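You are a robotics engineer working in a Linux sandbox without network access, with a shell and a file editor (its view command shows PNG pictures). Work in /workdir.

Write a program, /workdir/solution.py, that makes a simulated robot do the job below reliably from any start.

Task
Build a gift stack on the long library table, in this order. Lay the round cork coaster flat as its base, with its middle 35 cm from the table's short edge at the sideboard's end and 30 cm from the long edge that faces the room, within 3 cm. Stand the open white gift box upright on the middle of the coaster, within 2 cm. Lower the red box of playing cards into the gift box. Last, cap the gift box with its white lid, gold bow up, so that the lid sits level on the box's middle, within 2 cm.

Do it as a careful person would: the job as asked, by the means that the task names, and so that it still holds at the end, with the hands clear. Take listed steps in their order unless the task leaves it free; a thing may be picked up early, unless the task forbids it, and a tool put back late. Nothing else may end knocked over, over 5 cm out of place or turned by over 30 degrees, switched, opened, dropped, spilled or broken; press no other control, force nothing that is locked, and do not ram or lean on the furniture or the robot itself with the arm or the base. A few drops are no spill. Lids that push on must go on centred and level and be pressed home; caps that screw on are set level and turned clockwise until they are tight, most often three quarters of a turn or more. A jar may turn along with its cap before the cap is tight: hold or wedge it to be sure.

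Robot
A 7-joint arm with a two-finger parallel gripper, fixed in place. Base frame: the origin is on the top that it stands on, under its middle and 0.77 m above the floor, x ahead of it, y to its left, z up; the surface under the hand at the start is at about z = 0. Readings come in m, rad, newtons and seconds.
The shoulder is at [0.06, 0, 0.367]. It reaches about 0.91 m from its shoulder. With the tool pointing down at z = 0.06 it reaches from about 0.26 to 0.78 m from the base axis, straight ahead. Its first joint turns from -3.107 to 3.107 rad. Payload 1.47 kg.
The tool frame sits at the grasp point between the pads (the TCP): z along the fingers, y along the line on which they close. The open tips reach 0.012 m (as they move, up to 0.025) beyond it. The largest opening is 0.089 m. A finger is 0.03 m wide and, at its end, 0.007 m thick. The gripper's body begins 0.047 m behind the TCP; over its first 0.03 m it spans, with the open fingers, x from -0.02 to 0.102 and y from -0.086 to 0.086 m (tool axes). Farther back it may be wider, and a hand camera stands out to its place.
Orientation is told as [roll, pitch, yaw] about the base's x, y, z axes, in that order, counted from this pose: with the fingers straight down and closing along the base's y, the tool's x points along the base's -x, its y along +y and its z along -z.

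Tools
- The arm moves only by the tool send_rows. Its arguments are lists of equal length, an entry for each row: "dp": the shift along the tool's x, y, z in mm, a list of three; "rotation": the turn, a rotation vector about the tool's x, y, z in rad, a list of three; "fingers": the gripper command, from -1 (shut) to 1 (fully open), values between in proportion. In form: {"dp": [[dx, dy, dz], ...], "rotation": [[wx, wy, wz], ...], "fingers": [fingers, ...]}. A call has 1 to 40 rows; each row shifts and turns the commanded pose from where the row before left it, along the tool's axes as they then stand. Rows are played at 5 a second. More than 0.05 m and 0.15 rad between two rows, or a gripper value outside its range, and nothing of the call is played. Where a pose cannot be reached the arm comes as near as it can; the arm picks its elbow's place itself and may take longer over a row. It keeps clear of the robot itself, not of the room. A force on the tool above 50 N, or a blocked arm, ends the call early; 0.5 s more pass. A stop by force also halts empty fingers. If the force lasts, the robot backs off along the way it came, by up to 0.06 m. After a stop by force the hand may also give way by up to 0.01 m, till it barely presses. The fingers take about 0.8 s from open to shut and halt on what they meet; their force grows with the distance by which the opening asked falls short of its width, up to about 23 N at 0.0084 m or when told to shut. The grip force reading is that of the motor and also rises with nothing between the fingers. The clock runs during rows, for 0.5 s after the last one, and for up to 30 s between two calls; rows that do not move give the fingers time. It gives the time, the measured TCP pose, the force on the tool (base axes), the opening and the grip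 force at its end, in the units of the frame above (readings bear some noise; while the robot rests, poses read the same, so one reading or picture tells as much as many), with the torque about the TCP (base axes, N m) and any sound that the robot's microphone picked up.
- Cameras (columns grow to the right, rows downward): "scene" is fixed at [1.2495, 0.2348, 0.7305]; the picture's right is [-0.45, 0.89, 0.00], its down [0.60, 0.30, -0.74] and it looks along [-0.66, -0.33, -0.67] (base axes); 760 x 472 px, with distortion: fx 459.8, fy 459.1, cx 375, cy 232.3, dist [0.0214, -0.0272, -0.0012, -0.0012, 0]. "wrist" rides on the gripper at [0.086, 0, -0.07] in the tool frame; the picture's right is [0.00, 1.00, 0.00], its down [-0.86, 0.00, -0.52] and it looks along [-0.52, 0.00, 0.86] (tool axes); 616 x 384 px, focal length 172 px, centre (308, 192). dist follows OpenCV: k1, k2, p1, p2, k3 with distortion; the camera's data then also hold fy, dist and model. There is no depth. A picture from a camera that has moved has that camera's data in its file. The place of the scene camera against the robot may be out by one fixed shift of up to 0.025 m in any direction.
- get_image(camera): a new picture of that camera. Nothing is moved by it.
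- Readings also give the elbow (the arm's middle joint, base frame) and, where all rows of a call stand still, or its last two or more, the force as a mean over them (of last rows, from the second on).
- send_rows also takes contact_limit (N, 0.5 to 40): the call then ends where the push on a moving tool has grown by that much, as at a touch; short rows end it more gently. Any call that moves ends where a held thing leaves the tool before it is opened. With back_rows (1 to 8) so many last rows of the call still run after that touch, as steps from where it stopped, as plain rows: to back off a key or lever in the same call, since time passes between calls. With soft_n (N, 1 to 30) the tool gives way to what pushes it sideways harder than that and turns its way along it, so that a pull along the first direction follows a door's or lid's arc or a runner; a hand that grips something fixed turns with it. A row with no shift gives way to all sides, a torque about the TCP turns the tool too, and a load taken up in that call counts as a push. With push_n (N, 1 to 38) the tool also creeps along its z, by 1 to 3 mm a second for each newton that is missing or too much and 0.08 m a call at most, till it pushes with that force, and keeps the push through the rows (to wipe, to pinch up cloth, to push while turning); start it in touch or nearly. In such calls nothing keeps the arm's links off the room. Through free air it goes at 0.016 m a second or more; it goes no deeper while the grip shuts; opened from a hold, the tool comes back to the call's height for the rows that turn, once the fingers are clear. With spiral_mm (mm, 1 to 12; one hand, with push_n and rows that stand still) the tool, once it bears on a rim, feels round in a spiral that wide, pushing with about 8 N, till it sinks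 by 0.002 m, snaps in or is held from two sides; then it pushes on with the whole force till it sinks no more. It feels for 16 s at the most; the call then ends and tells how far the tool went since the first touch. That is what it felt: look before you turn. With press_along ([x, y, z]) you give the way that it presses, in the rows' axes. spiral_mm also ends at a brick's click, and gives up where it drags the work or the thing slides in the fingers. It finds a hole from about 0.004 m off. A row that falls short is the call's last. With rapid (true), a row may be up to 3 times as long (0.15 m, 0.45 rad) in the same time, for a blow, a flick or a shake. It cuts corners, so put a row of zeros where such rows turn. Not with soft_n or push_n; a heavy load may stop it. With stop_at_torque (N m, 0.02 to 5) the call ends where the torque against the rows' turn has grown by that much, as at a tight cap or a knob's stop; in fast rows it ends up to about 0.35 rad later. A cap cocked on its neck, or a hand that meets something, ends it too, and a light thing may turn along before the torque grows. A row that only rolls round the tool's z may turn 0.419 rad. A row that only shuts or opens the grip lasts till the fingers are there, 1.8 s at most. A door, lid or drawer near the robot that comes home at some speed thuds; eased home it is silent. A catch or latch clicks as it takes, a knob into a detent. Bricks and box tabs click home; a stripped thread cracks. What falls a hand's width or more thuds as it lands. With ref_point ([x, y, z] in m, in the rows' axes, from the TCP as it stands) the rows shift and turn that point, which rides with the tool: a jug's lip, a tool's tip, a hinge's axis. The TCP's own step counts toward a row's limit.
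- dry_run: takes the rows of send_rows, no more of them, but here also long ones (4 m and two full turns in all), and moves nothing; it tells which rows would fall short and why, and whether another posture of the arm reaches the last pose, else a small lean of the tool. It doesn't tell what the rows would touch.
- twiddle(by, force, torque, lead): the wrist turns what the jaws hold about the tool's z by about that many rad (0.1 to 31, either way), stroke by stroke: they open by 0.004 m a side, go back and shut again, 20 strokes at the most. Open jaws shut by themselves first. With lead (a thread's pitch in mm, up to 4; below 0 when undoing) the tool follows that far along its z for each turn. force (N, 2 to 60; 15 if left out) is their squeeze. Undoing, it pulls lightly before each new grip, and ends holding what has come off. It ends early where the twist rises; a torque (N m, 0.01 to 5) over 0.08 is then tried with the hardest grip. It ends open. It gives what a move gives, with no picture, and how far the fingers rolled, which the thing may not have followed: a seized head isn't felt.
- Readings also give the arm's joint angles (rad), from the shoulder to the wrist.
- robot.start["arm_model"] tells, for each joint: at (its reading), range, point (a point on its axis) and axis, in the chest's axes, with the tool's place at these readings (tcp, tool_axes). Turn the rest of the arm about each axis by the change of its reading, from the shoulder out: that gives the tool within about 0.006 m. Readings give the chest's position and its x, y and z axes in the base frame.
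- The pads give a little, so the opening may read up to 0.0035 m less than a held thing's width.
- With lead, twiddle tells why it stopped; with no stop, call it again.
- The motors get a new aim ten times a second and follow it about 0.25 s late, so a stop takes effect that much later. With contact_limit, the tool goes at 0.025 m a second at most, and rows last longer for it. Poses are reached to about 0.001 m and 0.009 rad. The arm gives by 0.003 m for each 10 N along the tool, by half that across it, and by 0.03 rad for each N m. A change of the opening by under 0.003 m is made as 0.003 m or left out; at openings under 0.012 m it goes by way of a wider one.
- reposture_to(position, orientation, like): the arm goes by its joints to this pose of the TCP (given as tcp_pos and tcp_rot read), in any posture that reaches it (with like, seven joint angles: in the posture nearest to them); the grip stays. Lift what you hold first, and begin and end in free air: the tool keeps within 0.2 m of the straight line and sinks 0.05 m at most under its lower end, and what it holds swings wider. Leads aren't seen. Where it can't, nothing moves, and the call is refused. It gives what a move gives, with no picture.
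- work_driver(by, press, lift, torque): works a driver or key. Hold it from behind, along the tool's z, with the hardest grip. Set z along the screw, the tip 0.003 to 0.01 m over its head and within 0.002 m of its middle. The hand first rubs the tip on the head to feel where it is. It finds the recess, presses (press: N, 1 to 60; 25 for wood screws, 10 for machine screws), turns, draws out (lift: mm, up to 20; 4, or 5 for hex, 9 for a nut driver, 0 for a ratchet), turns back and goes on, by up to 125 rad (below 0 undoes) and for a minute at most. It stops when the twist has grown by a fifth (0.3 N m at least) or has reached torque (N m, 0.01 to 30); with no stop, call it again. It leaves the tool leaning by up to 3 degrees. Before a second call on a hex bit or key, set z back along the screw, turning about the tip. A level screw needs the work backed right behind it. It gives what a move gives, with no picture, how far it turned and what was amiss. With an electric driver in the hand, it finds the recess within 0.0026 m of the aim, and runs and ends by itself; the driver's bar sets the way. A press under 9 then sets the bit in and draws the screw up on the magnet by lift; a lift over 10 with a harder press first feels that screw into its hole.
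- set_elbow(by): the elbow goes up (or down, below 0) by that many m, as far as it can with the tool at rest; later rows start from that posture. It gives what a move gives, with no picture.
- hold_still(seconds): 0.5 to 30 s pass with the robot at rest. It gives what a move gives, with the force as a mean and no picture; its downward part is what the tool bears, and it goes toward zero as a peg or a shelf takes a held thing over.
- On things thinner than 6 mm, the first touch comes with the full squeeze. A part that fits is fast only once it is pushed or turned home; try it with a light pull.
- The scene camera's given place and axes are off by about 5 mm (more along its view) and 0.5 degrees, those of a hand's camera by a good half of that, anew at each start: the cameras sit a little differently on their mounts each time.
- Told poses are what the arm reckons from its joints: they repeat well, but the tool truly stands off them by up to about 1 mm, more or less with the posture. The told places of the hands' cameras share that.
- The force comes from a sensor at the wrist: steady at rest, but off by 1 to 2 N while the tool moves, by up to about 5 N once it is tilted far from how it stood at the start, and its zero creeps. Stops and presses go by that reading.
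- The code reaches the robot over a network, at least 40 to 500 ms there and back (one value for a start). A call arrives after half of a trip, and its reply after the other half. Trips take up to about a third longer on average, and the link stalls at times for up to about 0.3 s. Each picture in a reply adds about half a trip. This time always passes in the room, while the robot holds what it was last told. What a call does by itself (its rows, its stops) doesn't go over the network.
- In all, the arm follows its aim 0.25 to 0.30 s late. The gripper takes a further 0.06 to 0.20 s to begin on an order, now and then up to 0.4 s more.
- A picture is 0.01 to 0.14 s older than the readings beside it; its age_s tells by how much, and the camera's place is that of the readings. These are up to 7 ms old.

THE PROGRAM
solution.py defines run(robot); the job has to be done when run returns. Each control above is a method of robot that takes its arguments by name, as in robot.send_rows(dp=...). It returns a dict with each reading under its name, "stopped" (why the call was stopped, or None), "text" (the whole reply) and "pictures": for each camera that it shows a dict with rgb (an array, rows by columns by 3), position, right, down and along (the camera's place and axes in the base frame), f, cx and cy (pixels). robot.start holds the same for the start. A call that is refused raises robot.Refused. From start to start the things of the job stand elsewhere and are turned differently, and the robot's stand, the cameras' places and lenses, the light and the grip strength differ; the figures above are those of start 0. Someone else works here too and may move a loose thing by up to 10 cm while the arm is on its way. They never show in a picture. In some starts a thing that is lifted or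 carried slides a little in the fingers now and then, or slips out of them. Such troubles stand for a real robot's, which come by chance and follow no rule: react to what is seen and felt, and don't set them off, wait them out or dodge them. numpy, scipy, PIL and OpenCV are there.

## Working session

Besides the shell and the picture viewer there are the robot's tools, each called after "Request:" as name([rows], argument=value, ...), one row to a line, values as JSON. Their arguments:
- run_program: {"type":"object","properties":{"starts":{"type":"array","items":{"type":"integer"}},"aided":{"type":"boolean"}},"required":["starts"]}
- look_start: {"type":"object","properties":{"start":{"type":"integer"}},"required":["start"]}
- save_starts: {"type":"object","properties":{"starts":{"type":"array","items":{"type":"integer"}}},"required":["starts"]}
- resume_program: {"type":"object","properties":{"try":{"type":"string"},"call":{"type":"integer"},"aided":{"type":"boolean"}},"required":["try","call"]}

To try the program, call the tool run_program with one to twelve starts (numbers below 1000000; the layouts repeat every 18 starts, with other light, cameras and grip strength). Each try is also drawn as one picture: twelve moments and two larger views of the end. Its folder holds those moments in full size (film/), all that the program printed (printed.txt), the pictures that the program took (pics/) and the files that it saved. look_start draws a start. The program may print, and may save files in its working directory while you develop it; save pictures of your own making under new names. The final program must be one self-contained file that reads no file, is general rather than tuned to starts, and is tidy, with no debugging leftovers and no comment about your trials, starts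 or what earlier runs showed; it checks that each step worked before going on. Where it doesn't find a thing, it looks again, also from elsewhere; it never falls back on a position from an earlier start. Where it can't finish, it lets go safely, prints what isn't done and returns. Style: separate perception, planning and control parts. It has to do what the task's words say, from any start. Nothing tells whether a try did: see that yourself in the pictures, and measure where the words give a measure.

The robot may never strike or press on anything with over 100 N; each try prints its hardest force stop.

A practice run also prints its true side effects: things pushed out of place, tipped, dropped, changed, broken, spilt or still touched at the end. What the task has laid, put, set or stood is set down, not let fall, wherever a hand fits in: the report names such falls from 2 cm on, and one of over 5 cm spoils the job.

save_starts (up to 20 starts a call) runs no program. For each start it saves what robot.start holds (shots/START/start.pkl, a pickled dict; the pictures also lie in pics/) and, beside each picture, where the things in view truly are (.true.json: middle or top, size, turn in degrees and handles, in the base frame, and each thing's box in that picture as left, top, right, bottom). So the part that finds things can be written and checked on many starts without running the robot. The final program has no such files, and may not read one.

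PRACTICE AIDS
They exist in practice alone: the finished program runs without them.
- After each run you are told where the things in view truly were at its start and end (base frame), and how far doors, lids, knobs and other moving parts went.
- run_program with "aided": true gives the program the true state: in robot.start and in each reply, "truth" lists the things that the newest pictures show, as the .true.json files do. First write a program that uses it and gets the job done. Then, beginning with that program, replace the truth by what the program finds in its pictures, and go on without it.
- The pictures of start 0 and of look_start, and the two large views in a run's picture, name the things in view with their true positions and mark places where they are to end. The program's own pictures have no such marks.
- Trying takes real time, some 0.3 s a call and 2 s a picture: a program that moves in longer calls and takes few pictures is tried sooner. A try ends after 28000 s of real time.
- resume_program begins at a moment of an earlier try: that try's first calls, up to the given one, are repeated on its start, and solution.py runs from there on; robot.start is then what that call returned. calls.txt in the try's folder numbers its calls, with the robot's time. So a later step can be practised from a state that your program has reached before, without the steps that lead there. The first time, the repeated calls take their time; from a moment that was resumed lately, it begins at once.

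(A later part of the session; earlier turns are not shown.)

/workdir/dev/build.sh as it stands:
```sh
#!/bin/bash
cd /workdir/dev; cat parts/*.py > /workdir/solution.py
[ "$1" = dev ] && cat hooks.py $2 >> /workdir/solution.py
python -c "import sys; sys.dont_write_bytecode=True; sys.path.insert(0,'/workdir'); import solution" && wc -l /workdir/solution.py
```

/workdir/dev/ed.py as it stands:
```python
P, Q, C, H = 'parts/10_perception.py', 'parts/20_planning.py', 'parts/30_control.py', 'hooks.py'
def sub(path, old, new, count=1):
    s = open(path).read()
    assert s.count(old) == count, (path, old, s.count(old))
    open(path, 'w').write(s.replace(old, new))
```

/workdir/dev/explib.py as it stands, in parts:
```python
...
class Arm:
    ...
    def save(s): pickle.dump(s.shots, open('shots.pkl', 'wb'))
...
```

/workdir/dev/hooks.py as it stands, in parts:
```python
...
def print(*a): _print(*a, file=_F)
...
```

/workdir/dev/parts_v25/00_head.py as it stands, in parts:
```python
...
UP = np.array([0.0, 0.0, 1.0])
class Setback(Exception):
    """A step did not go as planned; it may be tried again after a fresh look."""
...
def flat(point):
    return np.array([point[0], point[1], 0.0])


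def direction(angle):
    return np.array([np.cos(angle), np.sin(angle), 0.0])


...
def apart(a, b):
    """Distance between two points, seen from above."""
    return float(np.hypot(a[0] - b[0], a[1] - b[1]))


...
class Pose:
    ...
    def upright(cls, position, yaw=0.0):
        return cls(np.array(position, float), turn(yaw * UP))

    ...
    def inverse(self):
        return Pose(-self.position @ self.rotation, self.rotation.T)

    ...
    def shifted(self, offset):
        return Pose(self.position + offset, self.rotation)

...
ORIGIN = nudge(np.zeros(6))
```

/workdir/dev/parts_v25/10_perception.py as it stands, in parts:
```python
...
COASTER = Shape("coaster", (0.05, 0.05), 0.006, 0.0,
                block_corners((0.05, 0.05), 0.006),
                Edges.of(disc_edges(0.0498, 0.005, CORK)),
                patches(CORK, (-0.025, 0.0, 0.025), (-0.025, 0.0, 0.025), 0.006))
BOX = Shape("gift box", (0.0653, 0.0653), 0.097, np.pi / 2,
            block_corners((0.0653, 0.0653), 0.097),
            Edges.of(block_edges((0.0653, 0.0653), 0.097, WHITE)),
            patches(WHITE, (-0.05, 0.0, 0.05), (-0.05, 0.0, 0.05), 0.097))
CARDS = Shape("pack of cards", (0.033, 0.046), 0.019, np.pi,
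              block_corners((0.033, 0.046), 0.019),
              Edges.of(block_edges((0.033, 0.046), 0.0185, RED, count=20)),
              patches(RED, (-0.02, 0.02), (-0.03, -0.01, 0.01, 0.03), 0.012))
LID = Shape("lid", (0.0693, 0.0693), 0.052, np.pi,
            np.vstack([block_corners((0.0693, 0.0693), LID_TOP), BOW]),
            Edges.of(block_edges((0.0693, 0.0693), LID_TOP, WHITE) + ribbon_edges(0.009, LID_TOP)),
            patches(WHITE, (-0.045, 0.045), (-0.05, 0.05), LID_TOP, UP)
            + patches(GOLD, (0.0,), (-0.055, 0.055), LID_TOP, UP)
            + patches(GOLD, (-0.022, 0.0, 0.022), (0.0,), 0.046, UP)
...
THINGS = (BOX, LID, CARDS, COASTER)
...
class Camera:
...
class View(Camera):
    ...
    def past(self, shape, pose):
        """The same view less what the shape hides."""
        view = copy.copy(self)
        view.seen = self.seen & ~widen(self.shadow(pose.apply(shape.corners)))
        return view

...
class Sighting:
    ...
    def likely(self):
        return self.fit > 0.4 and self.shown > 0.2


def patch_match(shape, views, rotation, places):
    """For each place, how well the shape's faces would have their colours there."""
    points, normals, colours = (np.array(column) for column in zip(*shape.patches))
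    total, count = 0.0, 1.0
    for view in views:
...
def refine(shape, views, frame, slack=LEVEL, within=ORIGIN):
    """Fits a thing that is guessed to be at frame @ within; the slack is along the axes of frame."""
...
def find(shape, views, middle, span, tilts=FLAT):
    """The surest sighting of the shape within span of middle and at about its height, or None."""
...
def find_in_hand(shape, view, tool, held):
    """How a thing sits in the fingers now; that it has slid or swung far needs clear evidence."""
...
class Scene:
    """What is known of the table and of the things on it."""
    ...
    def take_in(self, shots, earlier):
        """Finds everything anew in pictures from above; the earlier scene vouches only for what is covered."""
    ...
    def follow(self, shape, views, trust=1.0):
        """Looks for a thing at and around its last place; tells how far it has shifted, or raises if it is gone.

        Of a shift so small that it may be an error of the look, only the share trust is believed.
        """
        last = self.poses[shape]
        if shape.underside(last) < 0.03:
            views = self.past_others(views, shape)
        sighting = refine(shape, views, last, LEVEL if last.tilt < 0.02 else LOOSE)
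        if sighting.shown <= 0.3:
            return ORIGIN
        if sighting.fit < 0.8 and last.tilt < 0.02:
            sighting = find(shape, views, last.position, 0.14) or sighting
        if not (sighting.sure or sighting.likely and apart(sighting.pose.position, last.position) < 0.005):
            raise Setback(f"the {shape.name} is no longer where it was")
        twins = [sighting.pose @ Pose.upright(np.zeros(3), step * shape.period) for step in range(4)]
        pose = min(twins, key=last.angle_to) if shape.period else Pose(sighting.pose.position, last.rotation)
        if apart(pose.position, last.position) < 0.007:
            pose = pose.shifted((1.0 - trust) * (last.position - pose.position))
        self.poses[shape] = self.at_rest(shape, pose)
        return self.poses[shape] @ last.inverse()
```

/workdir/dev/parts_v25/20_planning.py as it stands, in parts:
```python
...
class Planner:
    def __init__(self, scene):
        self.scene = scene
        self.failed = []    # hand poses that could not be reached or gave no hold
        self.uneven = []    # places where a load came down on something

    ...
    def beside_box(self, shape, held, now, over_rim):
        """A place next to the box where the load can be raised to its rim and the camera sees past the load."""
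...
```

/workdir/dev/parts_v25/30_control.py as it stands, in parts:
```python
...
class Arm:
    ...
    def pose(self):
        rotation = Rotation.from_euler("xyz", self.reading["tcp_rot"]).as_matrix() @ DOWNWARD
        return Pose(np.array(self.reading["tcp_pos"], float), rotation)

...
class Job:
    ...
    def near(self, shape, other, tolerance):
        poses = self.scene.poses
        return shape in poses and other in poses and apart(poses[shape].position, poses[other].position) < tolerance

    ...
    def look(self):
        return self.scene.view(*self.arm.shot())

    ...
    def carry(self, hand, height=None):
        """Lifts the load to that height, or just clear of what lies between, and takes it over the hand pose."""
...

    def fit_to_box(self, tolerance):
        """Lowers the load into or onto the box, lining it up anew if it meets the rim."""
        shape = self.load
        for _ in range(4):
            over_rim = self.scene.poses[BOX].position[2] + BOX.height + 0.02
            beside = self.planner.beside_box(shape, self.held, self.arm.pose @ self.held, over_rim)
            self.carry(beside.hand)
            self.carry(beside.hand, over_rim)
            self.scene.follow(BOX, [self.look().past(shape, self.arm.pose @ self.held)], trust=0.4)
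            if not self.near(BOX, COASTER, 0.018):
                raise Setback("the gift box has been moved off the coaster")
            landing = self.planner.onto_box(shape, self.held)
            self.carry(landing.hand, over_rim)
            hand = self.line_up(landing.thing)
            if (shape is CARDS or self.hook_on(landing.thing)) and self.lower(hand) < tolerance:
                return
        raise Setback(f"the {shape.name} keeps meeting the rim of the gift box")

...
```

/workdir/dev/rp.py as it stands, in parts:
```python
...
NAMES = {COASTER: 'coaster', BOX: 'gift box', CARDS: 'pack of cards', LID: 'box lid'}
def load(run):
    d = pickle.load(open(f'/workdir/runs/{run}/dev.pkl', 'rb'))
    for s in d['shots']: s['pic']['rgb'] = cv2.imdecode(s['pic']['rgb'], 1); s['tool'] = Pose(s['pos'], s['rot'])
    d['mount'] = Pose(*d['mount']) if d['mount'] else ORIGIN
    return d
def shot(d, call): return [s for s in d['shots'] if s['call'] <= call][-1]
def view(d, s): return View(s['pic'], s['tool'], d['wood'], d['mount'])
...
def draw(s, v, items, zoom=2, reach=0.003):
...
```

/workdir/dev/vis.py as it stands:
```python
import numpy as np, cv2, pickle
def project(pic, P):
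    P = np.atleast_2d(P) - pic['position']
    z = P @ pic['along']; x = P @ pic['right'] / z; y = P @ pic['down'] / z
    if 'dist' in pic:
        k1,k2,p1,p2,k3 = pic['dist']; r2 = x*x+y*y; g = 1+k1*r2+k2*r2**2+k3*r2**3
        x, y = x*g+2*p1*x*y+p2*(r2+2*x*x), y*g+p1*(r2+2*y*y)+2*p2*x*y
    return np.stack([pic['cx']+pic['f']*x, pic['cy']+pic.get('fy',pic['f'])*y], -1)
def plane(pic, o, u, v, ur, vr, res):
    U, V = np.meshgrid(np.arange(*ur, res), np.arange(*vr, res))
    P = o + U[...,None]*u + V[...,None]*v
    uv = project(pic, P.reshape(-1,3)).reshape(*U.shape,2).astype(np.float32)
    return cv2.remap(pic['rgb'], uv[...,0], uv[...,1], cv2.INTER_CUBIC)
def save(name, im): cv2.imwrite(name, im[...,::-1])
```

Request:
run_program(starts=[54,55,56,57,58,59,60,61,62,135,136,137])

```text
start 54: the program ran to its end; ended at 286 s after 133 calls; force stops 0; side effects: none; picture: runs/030_start54/film.png
truly, at the start (base frame, m): coaster middle [0.594, 0.054, 0.003], turned -3.0 degrees; left part of the library table top [0.67, -0.25, 0.0], turned 0.0 degrees; gift box middle [0.755, -0.12, 0.049], turned -16.0 degrees; pack of cards middle [0.48, -0.232, 0.01], turned -29.0 degrees; box lid middle [0.731, -0.354, 0.026], turned -102.0 degrees; pillar candle middle [0.17, -0.39, 0.06], turned 180.0 degrees; spray bottle trigger middle [0.452, -0.588, 0.225], turned to -0.0 degrees (shut 0.0, open 20.0); water bowl middle [0.35, -0.39, 0.034], turned 180.0 degrees; jar candle middle [0.2, -0.21, 0.045], turned 180.0 degrees; succulent middle [0.24, -0.55, 0.053], turned 180.0 degrees; spray bottle middle [0.42, -0.57, 0.135], turned 150.0 degrees; glass vase middle [0.07, -0.54, 0.11], turned 180.0 degrees; bud vase middle [0.04,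 -0.36, 0.075], turned 180.0 degrees; door key middle [0.1, -0.27, 0.001], turned 30.0 degrees
truly, at the end (base frame, m): left part of the library table top [0.67, -0.25, 0.0], turned 0.0 degrees; gift box middle [0.593, -0.153, 0.055], turned -44.0 degrees; box lid middle [0.593, -0.153, 0.103], turned 46.0 degrees
truly, parts that move: spray bottle trigger turns from 0 (shut) to 20 (open) degrees: -0 at the start, -0 to -0 on the way, -0 at the end; radio tuning knob turns from 0 (shut) to 270 (open) degrees: 0 at the start, 0 to 0 on the way, 0 at the end; radio volume knob turns from 0 (shut) to 270 (open) degrees: 0 at the start, 0 to 0 on the way, 0 at the end
The gift stack is built.

start 55: the program ran to its end; ended at 387 s after 187 calls; force stops 0; side effects: none; picture: runs/030_start55/film.png
truly, at the start (base frame, m): coaster middle [0.373, 0.057, 0.003], turned -177.0 degrees; left part of the library table top [0.62, -0.25, 0.0], turned 0.0 degrees; gift box middle [0.716, 0.069, 0.049], turned -59.0 degrees; pack of cards middle [0.433, -0.353, 0.01], turned 19.0 degrees; box lid middle [0.736, -0.325, 0.026], turned 163.0 degrees
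truly, at the end (base frame, m): gift box middle [0.55, -0.153, 0.055], turned -105.0 degrees; box lid middle [0.549, -0.152, 0.103], turned 165.0 degrees
truly, parts that move: radio tuning knob turns from 0 (shut) to 270 (open) degrees: 0 at the start, 0 to 0 on the way, 0 at the end; spray bottle trigger turns from 0 (shut) to 20 (open) degrees: -0 at the start, -0 to -0 on the way, -0 at the end; radio volume knob turns from 0 (shut) to 270 (open) degrees: 0 at the start, 0 to 0 on the way, 0 at the end
The gift stack is built.

start 56: the program ran to its end; ended at 344 s after 166 calls; force stops 0; side effects: none; picture: runs/030_start56/film.png
truly, at the start (base frame, m): coaster middle [0.492, -0.074, 0.003], turned -110.0 degrees; left part of the library table top [0.67, -0.25, 0.0], turned 0.0 degrees; gift box middle [0.715, 0.006, 0.049], turned -164.0 degrees; pack of cards middle [0.618, -0.306, 0.01], turned -106.0 degrees; box lid middle [0.825, -0.189, 0.026], turned 129.0 degrees
truly, at the end (base frame, m): gift box middle [0.602, -0.157, 0.055], turned 149.0 degrees; box lid middle [0.603, -0.156, 0.103], turned 149.0 degrees
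truly, parts that move: spray bottle trigger turns from 0 (shut) to 20 (open) degrees: -0 at the start, -0 to -0 on the way, -0 at the end; radio tuning knob turns from 0 (shut) to 270 (open) degrees: 0 at the start, 0 to 0 on the way, 0 at the end; radio volume knob turns from 0 (shut) to 270 (open) degrees: 0 at the start, 0 to 0 on the way, 0 at the end
The gift stack is built.

start 57: the program ran to its end; ended at 350 s after 171 calls; force stops 0; side effects: none; picture: runs/030_start57/film.png
truly, at the start (base frame, m): coaster middle [0.592, 0.051, 0.003], turned 148.0 degrees; left part of the library table top [0.67, -0.2, 0.0], turned 0.0 degrees; gift box middle [0.815, -0.014, 0.049], turned 26.0 degrees; pack of cards middle [0.505, -0.29, 0.01], turned 117.0 degrees; box lid middle [0.8, -0.226, 0.026], turned -19.0 degrees; spray bottle trigger middle [0.452, -0.538, 0.225], turned to -0.0 degrees (shut 0.0, open 20.0); water bowl middle [0.35, -0.34, 0.034], turned 180.0 degrees; pillar candle middle [0.17, -0.34, 0.06], turned 180.0 degrees; spray bottle middle [0.42, -0.52, 0.135], turned 150.0 degrees; jar candle middle [0.2, -0.16, 0.045], turned 180.0 degrees; succulent middle [0.24, -0.5, 0.053], turned 180.0 degrees; glass vase middle [0.07, -0.49, 0.11], turned 180.0 degrees; door key middle [0.1, -0.22, 0.001], turned 30.0 degrees; bud vase middle [0.04, -0.31, 0.075], turned 180.0 degrees; radio tuning knob middle [0.648, -0.447, 0.056], turned to 0.0 degrees (shut 0.0, open 270.0)
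truly, at the end (base frame, m): left part of the library table top [0.67, -0.2, 0.0], turned 0.0 degrees; gift box middle [0.6, -0.103, 0.055], turned -14.0 degrees; box lid middle [0.6, -0.102, 0.103], turned -14.0 degrees
truly, parts that move: spray bottle trigger turns from 0 (shut) to 20 (open) degrees: -0 at the start, -0 to -0 on the way, -0 at the end; radio tuning knob turns from 0 (shut) to 270 (open) degrees: 0 at the start, 0 to 0 on the way, 0 at the end; radio volume knob turns from 0 (shut) to 270 (open) degrees: 0 at the start, 0 to 0 on the way, 0 at the end
The gift stack is built.

start 58: the program ran to its end; ended at 269 s after 138 calls; force stops 0; side effects: none; picture: runs/030_start58/film.png
truly, at the start (base frame, m): coaster middle [0.603, 0.109, 0.003], turned 172.0 degrees; left part of the library table top [0.67, -0.2, 0.0], turned 0.0 degrees; gift box middle [0.822, 0.099, 0.049], turned 44.0 degrees; pack of cards middle [0.533, -0.279, 0.01], turned 119.0 degrees; box lid middle [0.795, -0.219, 0.026], turned 4.0 degrees; spray bottle trigger middle [0.452, -0.538, 0.225], turned to -0.0 degrees (shut 0.0, open 20.0); water bowl middle [0.35, -0.34, 0.034], turned 180.0 degrees; pillar candle middle [0.17, -0.34, 0.06], turned 180.0 degrees; jar candle middle [0.2, -0.16, 0.045], turned 180.0 degrees; spray bottle middle [0.42, -0.52, 0.135], turned 150.0 degrees; succulent middle [0.24, -0.5, 0.053], turned 180.0 degrees; door key middle [0.1, -0.22, 0.001], turned 30.0 degrees; bud vase middle [0.04, -0.31, 0.075], turned 180.0 degrees
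truly, at the end (base frame, m): left part of the library table top [0.67, -0.2, 0.0], turned 0.0 degrees; gift box middle [0.598, -0.099, 0.055], turned 1.0 degrees; box lid middle [0.598, -0.099, 0.103], turned -89.0 degrees
truly, parts that move: spray bottle trigger turns from 0 (shut) to 20 (open) degrees: -0 at the start, -0 to -0 on the way, -0 at the end; radio tuning knob turns from 0 (shut) to 270 (open) degrees: 0 at the start, 0 to 0 on the way, 0 at the end; radio volume knob turns from 0 (shut) to 270 (open) degrees: 0 at the start, 0 to 0 on the way, 0 at the end
The gift stack is built.

start 59: the program ran to its end; ended at 353 s after 164 calls; force stops 0; side effects: none; picture: runs/030_start59/film.png
truly, at the start (base frame, m): coaster middle [0.619, -0.007, 0.003], turned -34.0 degrees; left part of the library table top [0.67, -0.2, 0.0], turned 0.0 degrees; gift box middle [0.786, 0.141, 0.049], turned 82.0 degrees; pack of cards middle [0.476, -0.321, 0.01], turned -177.0 degrees; box lid middle [0.733, -0.322, 0.026], turned -167.0 degrees
truly, at the end (base frame, m): left part of the library table top [0.67, -0.2, 0.0], turned 0.0 degrees; gift box middle [0.601, -0.098, 0.055], turned 75.0 degrees; box lid middle [0.601, -0.098, 0.103], turned 166.0 degrees
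truly, parts that move: spray bottle trigger turns from 0 (shut) to 20 (open) degrees: -0 at the start, -0 to -0 on the way, -0 at the end; radio tuning knob turns from 0 (shut) to 270 (open) degrees: 0 at the start, 0 to 0 on the way, 0 at the end; radio volume knob turns from 0 (shut) to 270 (open) degrees: 0 at the start, 0 to 0 on the way, 0 at the end
The gift stack is built.

start 60: the program ran to its end; ended at 750 s after 312 calls; force stops 0; side effects: none; picture: runs/030_start60/film.png
truly, at the start (base frame, m): coaster middle [0.735, 0.094, 0.003], turned -137.0 degrees; left part of the library table top [0.67, -0.2, 0.0], turned 0.0 degrees; gift box middle [0.797, -0.125, 0.049], turned -98.0 degrees; pack of cards middle [0.477, -0.191, 0.01], turned -3.0 degrees; box lid middle [0.724, -0.361, 0.026], turned -88.0 degrees
truly, at the end (base frame, m): left part of the library table top [0.67, -0.2, 0.0], turned 0.0 degrees; gift box middle [0.604, -0.096, 0.055], turned -119.0 degrees; box lid middle [0.605, -0.096, 0.103], turned -29.0 degrees
truly, parts that move: spray bottle trigger turns from 0 (shut) to 20 (open) degrees: -0 at the start, -0 to -0 on the way, -0 at the end; radio tuning knob turns from 0 (shut) to 270 (open) degrees: 0 at the start, 0 to 0 on the way, 0 at the end; radio volume knob turns from 0 (shut) to 270 (open) degrees: 0 at the start, 0 to 0 on the way, 0 at the end
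Setback: the coaster met something on its way.
Setback: the gift box is no longer where it was.
Setback: the gift box is no longer where it was.
Setback: the gift box is no longer where it was.
Setback: the gift box is no longer where it was.
Setback: the gift box is no longer where it was.
Setback: the gift box is no longer where it was.
The gift stack is built.

start 61: the program ran to its end; ended at 326 s after 162 calls; force stops 0; side effects: none; picture: runs/030_start61/film.png
truly, at the start (base frame, m): coaster middle [0.445, 0.015, 0.003], turned -1.0 degrees; left part of the library table top [0.67, -0.25, 0.0], turned 0.0 degrees; gift box middle [0.79, -0.021, 0.049], turned -170.0 degrees; pack of cards middle [0.609, -0.426, 0.01], turned -30.0 degrees; box lid middle [0.853, -0.291, 0.026], turned 127.0 degrees
truly, at the end (base frame, m): left part of the library table top [0.67, -0.25, 0.0], turned 0.0 degrees; gift box middle [0.601, -0.15, 0.055], turned 166.0 degrees; box lid middle [0.601, -0.15, 0.103], turned 166.0 degrees
truly, parts that move: spray bottle trigger turns from 0 (shut) to 20 (open) degrees: -0 at the start, -0 to -0 on the way, -0 at the end; radio tuning knob turns from 0 (shut) to 270 (open) degrees: 0 at the start, 0 to 0 on the way, 0 at the end; radio volume knob turns from 0 (shut) to 270 (open) degrees: 0 at the start, 0 to 0 on the way, 0 at the end
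The gift stack is built.

start 62: the program ran to its end; ended at 374 s after 184 calls; force stops 0; side effects: none; picture: runs/030_start62/film.png
truly, at the start (base frame, m): coaster middle [0.45, -0.06, 0.003], turned -139.0 degrees; left part of the library table top [0.62, -0.25, 0.0], turned 0.0 degrees; gift box middle [0.779, 0.026, 0.049], turned -67.0 degrees; pack of cards middle [0.373, -0.231, 0.01], turned -83.0 degrees; box lid middle [0.761, -0.199, 0.026], turned 82.0 degrees
truly, at the end (base frame, m): left part of the library table top [0.62, -0.25, 0.0], turned 0.0 degrees; gift box middle [0.547, -0.145, 0.055], turned -135.0 degrees; box lid middle [0.547, -0.145, 0.103], turned 135.0 degrees
truly, parts that move: spray bottle trigger turns from 0 (shut) to 20 (open) degrees: -0 at the start, -0 to -0 on the way, -0 at the end; radio tuning knob turns from 0 (shut) to 270 (open) degrees: 0 at the start, 0 to 0 on the way, 0 at the end; radio volume knob turns from 0 (shut) to 270 (open) degrees: 0 at the start, 0 to 0 on the way, 0 at the end
Setback: a move was stopped: stopped in row 5: the held thing left the tool; the commanded pose is now the measured one.
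Setback: the lid slid down in the fingers.
The gift stack is built.

start 135: the program ran to its end; ended at 342 s after 162 calls; force stops 0; side effects: none; picture: runs/030_start135/film.png
truly, at the start (base frame, m): coaster middle [0.454, -0.066, 0.003], turned -87.0 degrees; left part of the library table top [0.62, -0.25, 0.0], turned 0.0 degrees; gift box middle [0.792, -0.102, 0.049], turned 86.0 degrees; pack of cards middle [0.388, -0.185, 0.01], turned 86.0 degrees; box lid middle [0.713, -0.292, 0.026], turned 50.0 degrees
truly, at the end (base frame, m): left part of the library table top [0.62, -0.25, 0.0], turned 0.0 degrees; gift box middle [0.55, -0.155, 0.055], turned 76.0 degrees; box lid middle [0.551, -0.155, 0.103], turned -14.0 degrees
truly, parts that move: spray bottle trigger turns from 0 (shut) to 20 (open) degrees: -0 at the start, -0 to -0 on the way, -0 at the end; radio tuning knob turns from 0 (shut) to 270 (open) degrees: 0 at the start, 0 to 0 on the way, 0 at the end; radio volume knob turns from 0 (shut) to 270 (open) degrees: 0 at the start, 0 to 0 on the way, 0 at the end
The gift stack is built.

start 136: the program ran to its end; ended at 336 s after 164 calls; force stops 0; side effects: none; picture: runs/030_start136/film.png
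truly, at the start (base frame, m): coaster middle [0.545, 0.074, 0.003], turned 155.0 degrees; left part of the library table top [0.67, -0.15, 0.0], turned 0.0 degrees; gift box middle [0.755, 0.158, 0.049], turned 41.0 degrees; pack of cards middle [0.672, -0.307, 0.01], turned -131.0 degrees; box lid middle [0.856, -0.067, 0.026], turned -54.0 degrees
truly, at the end (base frame, m): left part of the library table top [0.67, -0.15, 0.0], turned 0.0 degrees; gift box middle [0.6, -0.046, 0.055], turned -14.0 degrees; box lid middle [0.6, -0.045, 0.103], turned -13.0 degrees
truly, parts that move: spray bottle trigger turns from 0 (shut) to 20 (open) degrees: -0 at the start, -0 to -0 on the way, -0 at the end; radio tuning knob turns from 0 (shut) to 270 (open) degrees: 0 at the start, 0 to 0 on the way, 0 at the end; radio volume knob turns from 0 (shut) to 270 (open) degrees: 0 at the start, 0 to 0 on the way, 0 at the end
The gift stack is built.

start 137: the program ran to its end; ended at 348 s after 171 calls; force stops 0; side effects: none; picture: runs/030_start137/film.png
truly, at the start (base frame, m): coaster middle [0.482, 0.103, 0.003], turned 178.0 degrees; left part of the library table top [0.67, -0.2, 0.0], turned 0.0 degrees; gift box middle [0.746, 0.011, 0.049], turned 167.0 degrees; pack of cards middle [0.549, -0.357, 0.01], turned 149.0 degrees; box lid middle [0.793, -0.217, 0.026], turned -26.0 degrees; spray bottle trigger middle [0.452, -0.538, 0.225], turned to -0.0 degrees (shut 0.0, open 20.0); water bowl middle [0.35, -0.34, 0.034], turned 180.0 degrees; spray bottle middle [0.42, -0.52, 0.135], turned 150.0 degrees; pillar candle middle [0.17, -0.34, 0.06], turned 180.0 degrees; jar candle middle [0.2, -0.16, 0.045], turned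 180.0 degrees
truly, at the end (base frame, m): left part of the library table top [0.67, -0.2, 0.0], turned 0.0 degrees; gift box middle [0.601, -0.104, 0.055], turned -179.0 degrees; box lid middle [0.601, -0.105, 0.103], turned -89.0 degrees
truly, parts that move: spray bottle trigger turns from 0 (shut) to 20 (open) degrees: -0 at the start, -0 to -0 on the way, -0 at the end; radio tuning knob turns from 0 (shut) to 270 (open) degrees: 0 at the start, 0 to 0 on the way, 0 at the end; radio volume knob turns from 0 (shut) to 270 (open) degrees: 0 at the start, 0 to 0 on the way, 0 at the end
Setback: a move was stopped: stopped in row 5: the held thing left the tool; the commanded pose is now the measured one.
The gift stack is built.
```

View /workdir/runs/030_start60/film.png

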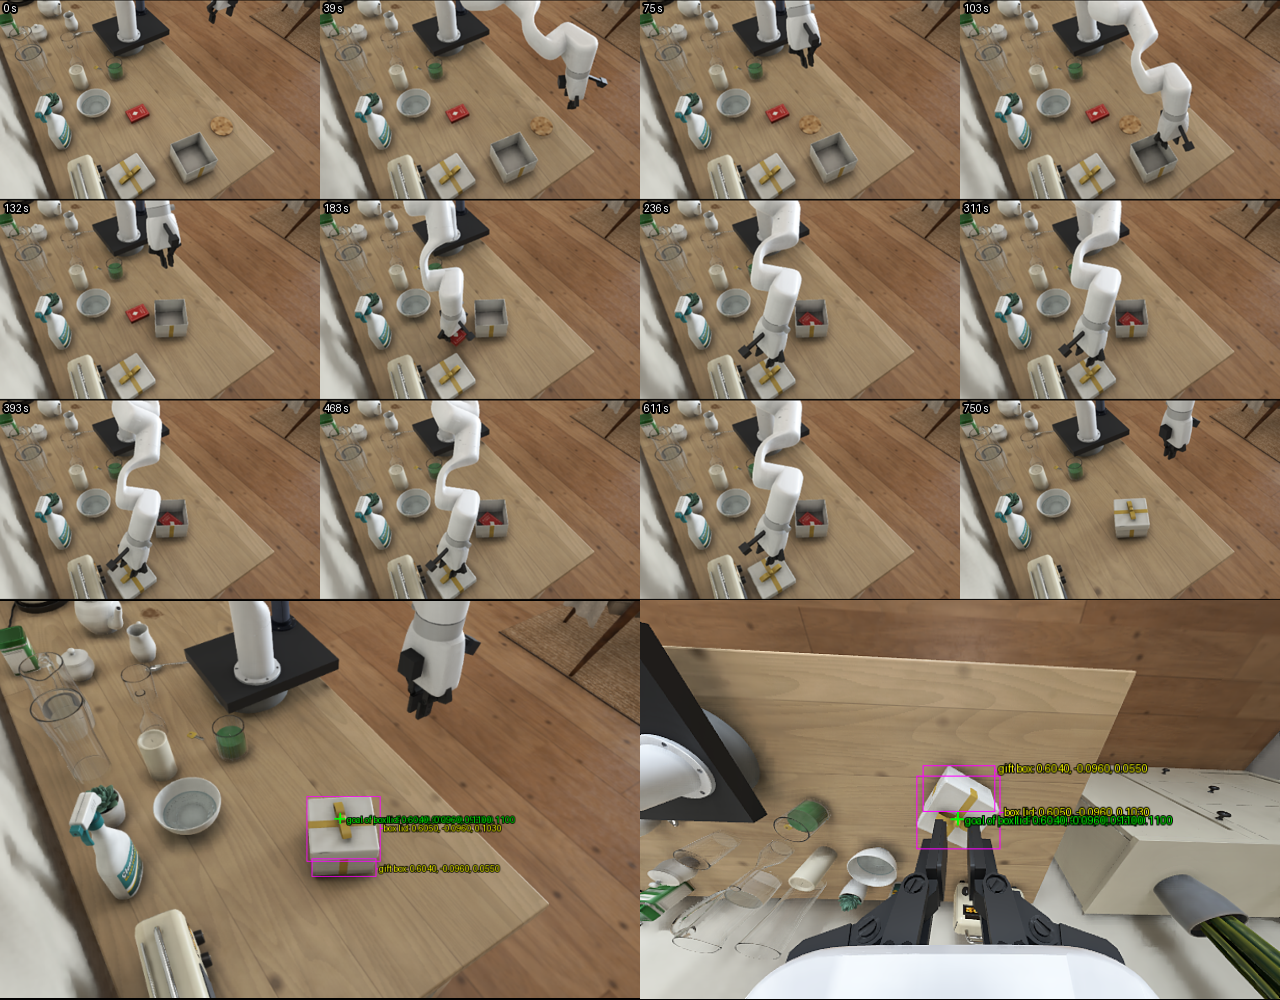

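```bash
cd /workdir/runs; awk '{printf "%s:%d%s ", $1,$2,substr($4,1,1)}' 030_start60/calls.txt | fold -w 220 | head -9; echo; ls 030_start60/pics | grep png | sed 's/_wrist.png//' | tr '\n' ' '; cat /workdir/dev/rp.py
```

```text
1:8s 2:9r 3:11s 4:11g 5:14r 6:16s 7:16g 8:20r 9:22s 10:22g 11:39s 12:39g 13:41s 14:47s 15:47g 16:49s 17:52s 18:52g 19:61s 20:64s 21:65s 22:68s 23:72s 24:73r 25:74s 26:74g 27:77r 28:79s 29:79g 30:83r 31:85s 32:85g 33:97s 
34:97g 35:99s 36:102s 37:103g 38:104s 39:107s 40:107g 41:109s 42:111s 43:112g 44:113s 45:116s 46:116g 47:118s 48:120s 49:122s 50:124s 51:126s 52:128s 53:130s 54:132r 55:133s 56:133g 57:136r 58:137s 59:138g 60:142r 61:143
s 62:144g 63:159s 64:159g 65:161s 66:167s 67:167g 68:168s 69:171s 70:171g 71:173s 72:175s 73:175g 74:177s 75:182s 76:185s 77:185g 78:188s 79:188g 80:190s 81:196s 82:198s 83:199s 84:201s 85:204s 86:207s 87:208r 88:209s 89
:209g 90:212r 91:214s 92:214g 93:218r 94:220s 95:220g 96:235s 97:236g 98:237s 99:242s 100:242g 101:244s 102:247s 103:247g 104:249s 105:251s 106:251g 107:254s 108:257s 109:257g 110:261s 111:270s 112:272s 113:274s 114:275s
 115:278s 116:282s 117:283r 118:285s 119:285g 120:288r 121:289s 122:289g 123:294r 124:295s 125:295g 126:311s 127:311g 128:313s 129:317s 130:318g 131:319s 132:322s 133:322g 134:324s 135:326s 136:326g 137:329s 138:332s 139
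:332g 140:336s 141:345s 142:347s 143:349s 144:350s 145:353s 146:357s 147:358r 148:360s 149:360g 150:363r 151:364s 152:364g 153:369r 154:370s 155:370g 156:385s 157:386g 158:387s 159:392s 160:392g 161:394s 162:397s 163:397
g 164:399s 165:401s 166:401g 167:404s 168:407s 169:407g 170:411s 171:420s 172:422s 173:423s 174:425s 175:428s 176:431s 177:433r 178:434s 179:435g 180:437r 181:439s 182:439g 183:443r 184:445s 185:445g 186:461s 187:461g 18
8:463s 189:468s 190:468g 191:470s 192:473s 193:473g 194:474s 195:476s 196:477g 197:479s 198:483s 199:483g 200:487s 201:495s 202:497s 203:499s 204:501s 205:504s 206:507s 207:509r 208:510s 209:510g 210:513r 211:514s 212:51
5g 213:519r 214:520s 215:521g 216:536s 217:536g 218:538s 219:542s 220:543g 221:544s 222:547s 223:547g 224:549s 225:551s 226:551g 227:554s 228:557s 229:558g 230:562s 231:570s 232:572s 233:574s 234:576s 235:578s 236:582s 2

000_scene.png 000 005 009 013 016 020 023 034 037 041 044 048 051 055 059 071 074 078 081 084 088 091 096 098 110 113 117 120 123 126 130 133 145 148 151 154 157 160 163 167 178 181 185 187 191 194 197 200 211 214 218 220 224 227 230 233 244 247 250 253 256 259 262 265 276 279 282 285 288 291 294 297 308 311 314 317 320 323 326 329 331 347 350 353 """replay helpers"""
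import sys, glob, pickle, time; sys.path.insert(0, '/workdir/dev'); sys.dont_write_bytecode = True
for _f in sorted(glob.glob('/workdir/dev/parts/*.py')): exec(open(_f).read())
from vis import save
np.set_printoptions(precision=1, suppress=True, linewidth=200)
NAMES = {COASTER: 'coaster', BOX: 'gift box', CARDS: 'pack of cards', LID: 'box lid'}
def load(run):
    d = pickle.load(open(f'/workdir/runs/{run}/dev.pkl', 'rb'))
    for s in d['shots']: s['pic']['rgb'] = cv2.imdecode(s['pic']['rgb'], 1); s['tool'] = Pose(s['pos'], s['rot'])
    d['mount'] = Pose(*d['mount']) if d['mount'] else ORIGIN
    return d
def shot(d, call): return [s for s in d['shots'] if s['call'] <= call][-1]
def view(d, s): return View(s['pic'], s['tool'], d['wood'], d['mount'])
def true(s, shape):
    t = [t for t in s['truth'] or [] if t['name'] == NAMES[shape]]
    return Pose.upright(np.array(t[0]['centre']) - shape.height / 2 * UP, np.radians(t[0]['yaw'])) if t else None
def draw(s, v, items, zoom=2, reach=0.003):
    im = cv2.resize(s['pic']['rgb'], None, fx=zoom, fy=zoom, interpolation=cv2.INTER_CUBIC)
    im[cv2.resize((~v.seen).astype(np.uint8), None, fx=zoom, fy=zoom) > 0] //= 2
    for shape, pose in items:
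        pts, hit, nrm, found, _ = trace_edges(shape, v, pose, reach)
        for p, h, f in zip(v.project(pose.apply(pts)), hit, found):
            cv2.circle(im, tuple(np.rint((p + .5) * zoom).astype(int).tolist()), 2, (0, 0, 255), -1)
            if f: cv2.circle(im, tuple(np.rint((h + .5) * zoom).astype(int).tolist()), 1, (0, 255, 0), -1)
    return im
```

```bash
cd /workdir/dev; cat /workdir/runs/030_start60/pics/133_wrist.json | head -c 700; echo; cat > t60.py <<'EOF'
from rp import *
import json
from PIL import Image
CAM = Pose(np.array([0.086,0,-0.07]), np.column_stack([[0,1,0],[-0.8572,0,-0.5150],[-0.5150,0,0.8572]]))
def pic(run, n):
    j = json.load(open(f'/workdir/runs/{run}/pics/{n:03d}_wrist.json'))
    j['rgb'] = np.array(Image.open(f'/workdir/runs/{run}/pics/{n:03d}_wrist.png').convert('RGB'))
    if 'f' not in j: j['f'] = j['fx']
    return j, Camera(j).pose @ CAM.inverse()
if __name__ == '__main__':
    run = '030_start60'
    sc = Scene.__new__(Scene); sc.focus = np.array([0.6,-0.1,0]); sc.wood = sc.mount = sc.corner = sc.free = None; sc.poses = {}; sc.cards_inside = False
    sc.take_in([pic(run, n) for n in (5, 9, 13)], copy.copy(sc))
    sc.poses[COASTER] = Pose.upright([0.604,-0.096,0])
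    sc.take_in([pic(run, n) for n in (110, 113, 117)], copy.copy(sc))
    print({k.name: (p.position*1000, np.degrees(p.yaw)) for k, p in sc.poses.items()}, sc.cards_inside)
    p, tool = pic(run, 126); held = tool.inverse() @ sc.poses[LID]
    p, tool = pic(run, 130); held = find_in_hand(LID, sc.view(p, tool), tool, held)
    ims = []
    for n in (133, 167):
        p, tool = pic(run, n); v = sc.view(p, tool).past(LID, tool @ held)
        s = refine(BOX, [v], sc.poses[BOX]); print(n, 'fit %.2f shown %.2f faces %.2f' % (s.fit, s.shown, s.faces), (s.pose.position - sc.poses[BOX].position)*1000)
        ims.append(draw(dict(pic=p), v, [(BOX, sc.poses[BOX])], zoom=2))
    Image.fromarray(ims[0]).save('/workdir/dev/look60.png')
    pickle.dump((sc.wood, sc.mount.position, sc.mount.rotation), open('m60.pkl', 'wb'))
EOF
python t60.py
```

```text
{"position": [0.657, -0.3273, 0.2868], "right": [-0.3934, -0.9193, 0.0059], "down": [-0.9023, 0.3873, 0.1894], "along": [-0.1765, 0.0691, -0.9819], "f": 171.5, "cx": 308.0, "cy": 192.0, "age_s": 0.105}
{'gift box': (array([605.1, -95.9,   6. ]), np.float64(59.62554899948412)), 'lid': (array([ 724.4, -361.4,    0. ]), np.float64(92.17061063803608)), 'coaster': (array([604., -96.,   0.]), np.float64(0.0))} True
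133 fit 0.34 shown 0.53 faces 0.85 [-0.  -2.7  0.3]
167 fit 0.35 shown 0.57 faces 0.89 [-0.  -2.2 -0.2]
```

View /workdir/dev/look60.png

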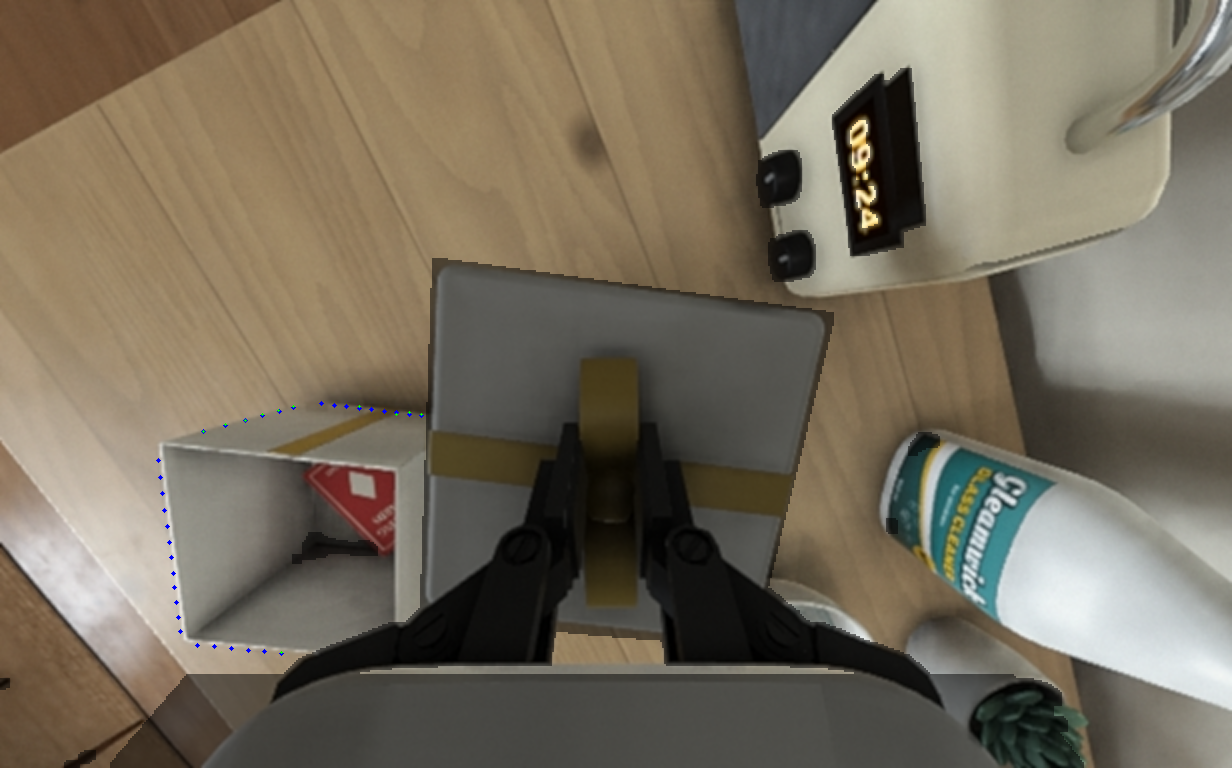

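```bash
cd /workdir/dev; cat t_follow.py; ls /workdir/runs/*/dev.pkl | wc -l; ls /workdir/runs/*/dev.pkl | tail -14 | tr '\n' ' '
```

```text
from rp import *
import re, os
from multiprocessing import Pool
def work(run):
    d = load(run); out = []; log = open(f'/workdir/runs/{run}/log.txt').read().split('\n'); held = None
    for l in log:
        m = re.match(r'\[\d+s #(\d+)\]  follow (gift box|lid|pack of cards|coaster) err', l)
        if not m or 'UNSEEN' in l: continue
        s = shot(d, int(m[1])); shape = next(k for k in THINGS if k.name == m[2])
        T = {t['name']: t for t in s['truth'] if 'centre' in t}
        if NAMES[shape] not in T or T[NAMES[shape]].get('tilt', 0) % 180 > 1: continue
        pose = lambda k: Pose.upright(np.array(T[NAMES[k]]['centre']) - k.height / 2 * UP, np.radians(T[NAMES[k]]['yaw']))
        v = view(d, s); t = pose(shape); t = Pose(flat(t.position) + (0.006 if t.position[2] > 0.004 else 0) * UP, t.rotation); loaded = False
        for k in (LID, CARDS):
            if shape is BOX and NAMES[k] in T and T[NAMES[k]]['centre'][2] > 0.1: v = v.past(k, pose(k)); loaded = True
        g = t.shifted(np.array([0.001, 0.001, 0])); e = [refine(shape, [v], g, sl) for sl in (LEVEL, np.array([0.05, 0.05, 0.002, 0.003, 0.003, 0.5]), STANDING)]
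        out.append((shape.name + ' loaded' * loaded, [apart(x.pose.position, t.position) * 1000 for x in e] + [x.fit for x in e]))
    return out
runs = [r for r in sorted(os.listdir('/workdir/runs')) if r[:3] in sys.argv[1:]]
R = sum(Pool(2).map(work, runs), [])
np.set_printoptions(precision=2)
for k in sorted({r[0] for r in R}):
    a = np.array([r[1] for r in R if r[0] == k]); print(k, len(a), 'mean', a.mean(0), 'p95', np.percentile(a[:, :3], 95, axis=0), 'max', a[:, :3].max(0), 'fit p5', np.percentile(a[:, 3:], 5, axis=0))
50
/workdir/runs/023_start63/dev.pkl /workdir/runs/023_start64/dev.pkl /workdir/runs/023_start65/dev.pkl /workdir/runs/023_start66/dev.pkl /workdir/runs/023_start67/dev.pkl /workdir/runs/023_start68/dev.pkl /workdir/runs/023_start69/dev.pkl /workdir/runs/023_start70/dev.pkl /workdir/runs/023_start71/dev.pkl /workdir/runs/025_start16/dev.pkl /workdir/runs/025_start7/dev.pkl /workdir/runs/025_start78/dev.pkl /workdir/runs/026_start78/dev.pkl /workdir/runs/027_start78/dev.pkl 
```

```bash
cd /workdir/dev; cat > e3.py <<'EOF'
from ed import *
sub(P, '''        if not (sighting.sure or sighting.likely and apart(sighting.pose.position, last.position) < 0.005):
            raise Setback(f"the {shape.name} is no longer where it was")
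''', '''        stayed = apart(sighting.pose.position, last.position) < 0.005
        if not (sighting.sure or stayed and sighting.likely):
            if stayed and sighting.faint:
                return ORIGIN
            raise Setback(f"the {shape.name} is not to be seen where it was")
''')
sub(P, '''        return self.fit > 0.4 and self.shown > 0.2
''', '''        return self.fit > 0.4 and self.shown > 0.2

    @property
    def faint(self):
        """Its faces show, but little of its outline, as when glare pales the table behind it."""
        return self.fit > 0.2 and self.faces > 0.75
''')
sub(C, '''            over_rim = self.scene.poses[BOX].position[2] + BOX.height + 0.02
            beside = self.planner.beside_box(shape, self.held, self.arm.pose @ self.held, over_rim)
            self.carry(beside.hand)
            self.carry(beside.hand, over_rim)
            self.scene.follow(BOX, [self.look().past(shape, self.arm.pose @ self.held)], trust=0.4)
            if not self.near(BOX, COASTER, 0.018):
                raise Setback("the gift box has been moved off the coaster")
            landing''', '''            over_rim = self.scene.poses[BOX].position[2] + BOX.height + 0.02
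            self.rise_beside_box(over_rim)
            landing''')
sub(C, '''    def fit_to_box(self, tolerance):
''', '''    def rise_beside_box(self, height):
        """Raises the load next to the box, and sees from there that the box is still on the coaster."""
        beside = self.planner.beside_box(self.load, self.held, self.arm.pose @ self.held, height)
        self.carry(beside.hand)
        self.carry(beside.hand, height)
        try:
            self.scene.follow(BOX, [self.look().past(self.load, self.arm.pose @ self.held)], trust=0.4)
        except Setback:
            self.planner.failed.append(beside.hand)
            raise
        if not self.near(BOX, COASTER, 0.018):
            raise Setback("the gift box has been moved off the coaster")

    def fit_to_box(self, tolerance):
''')
sub(Q, "hand poses that could not be reached or gave no hold", "hand poses that could not be reached, or gave no hold or no clear view")
EOF
python e3.py
cat > t_moved.py <<'EOF'
from rp import *
import re, os
from collections import Counter
from multiprocessing import Pool
FAINT = Sighting.faint
def work(run):
    d = load(run); out = Counter(); log = open(f'/workdir/runs/{run}/log.txt').read().split('\n'); rng = np.random.default_rng(1)
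    for l in log:
        m = re.match(r'\[\d+s #(\d+)\]  follow (gift box|lid|pack of cards|coaster) err', l)
        if not m or 'UNSEEN' in l: continue
        s = shot(d, int(m[1])); shape = next(k for k in THINGS if k.name == m[2])
        T = {t['name']: t for t in s['truth'] if 'centre' in t}
        if NAMES[shape] not in T or T[NAMES[shape]].get('tilt', 0) % 180 > 1: continue
        pose = lambda k: Pose.upright(np.array(T[NAMES[k]]['centre']) - k.height / 2 * UP, np.radians(T[NAMES[k]]['yaw']))
        v = view(d, s); t = pose(shape); t = Pose(flat(t.position) + (0.006 if t.position[2] > 0.004 else 0) * UP, t.rotation); loaded = False
        for k in (LID, CARDS):
            if shape is BOX and NAMES[k] in T and T[NAMES[k]]['centre'][2] > 0.1: v = v.past(k, pose(k)); loaded = True
        for a in np.arange(4) * np.pi / 2:
            last = t.shifted(rng.uniform(0.04, 0.1) * direction(t.yaw + a + rng.normal() * 0.05))
            g = refine(shape, [v], last)
            if g.shown <= 0.3: out['unseen'] += 1; continue
            if not (g.faint and apart(g.pose.position, last.position) < 0.005): out['plainly gone'] += 1; continue
            f = find(shape, [v], last.position, 0.14)
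            out['faint, found anew' if f and apart(f.pose.position, t.position) < 0.01 else f'FOOLED {shape.name} loaded={loaded} likely={g.likely}'] += 1
    return out
runs = [r for r in sorted(os.listdir('/workdir/runs')) if r[:3] in sys.argv[1:]]
print(sum(Pool(2).map(work, runs), Counter()))
EOF
time python t_moved.py 023 026 027
```

```text
Counter({'plainly gone': 811, 'unseen': 13, 'faint, found anew': 8})
real	0m4.483s
user	0m7.585s
sys	0m0.376s
```

```bash
cd /workdir/dev; rm -rf parts_v26; cp -r parts parts_v26; ./build.sh; awk 'length>120' /workdir/solution.py; md5sum /workdir/solution.py; grep -n "truth\|open(\|pickle\|start [0-9]" /workdir/solution.py
```

```text
1564 /workdir/solution.py
f9cab624f89b3d9c59b3b1b8dbbaa5dc  /workdir/solution.py
```

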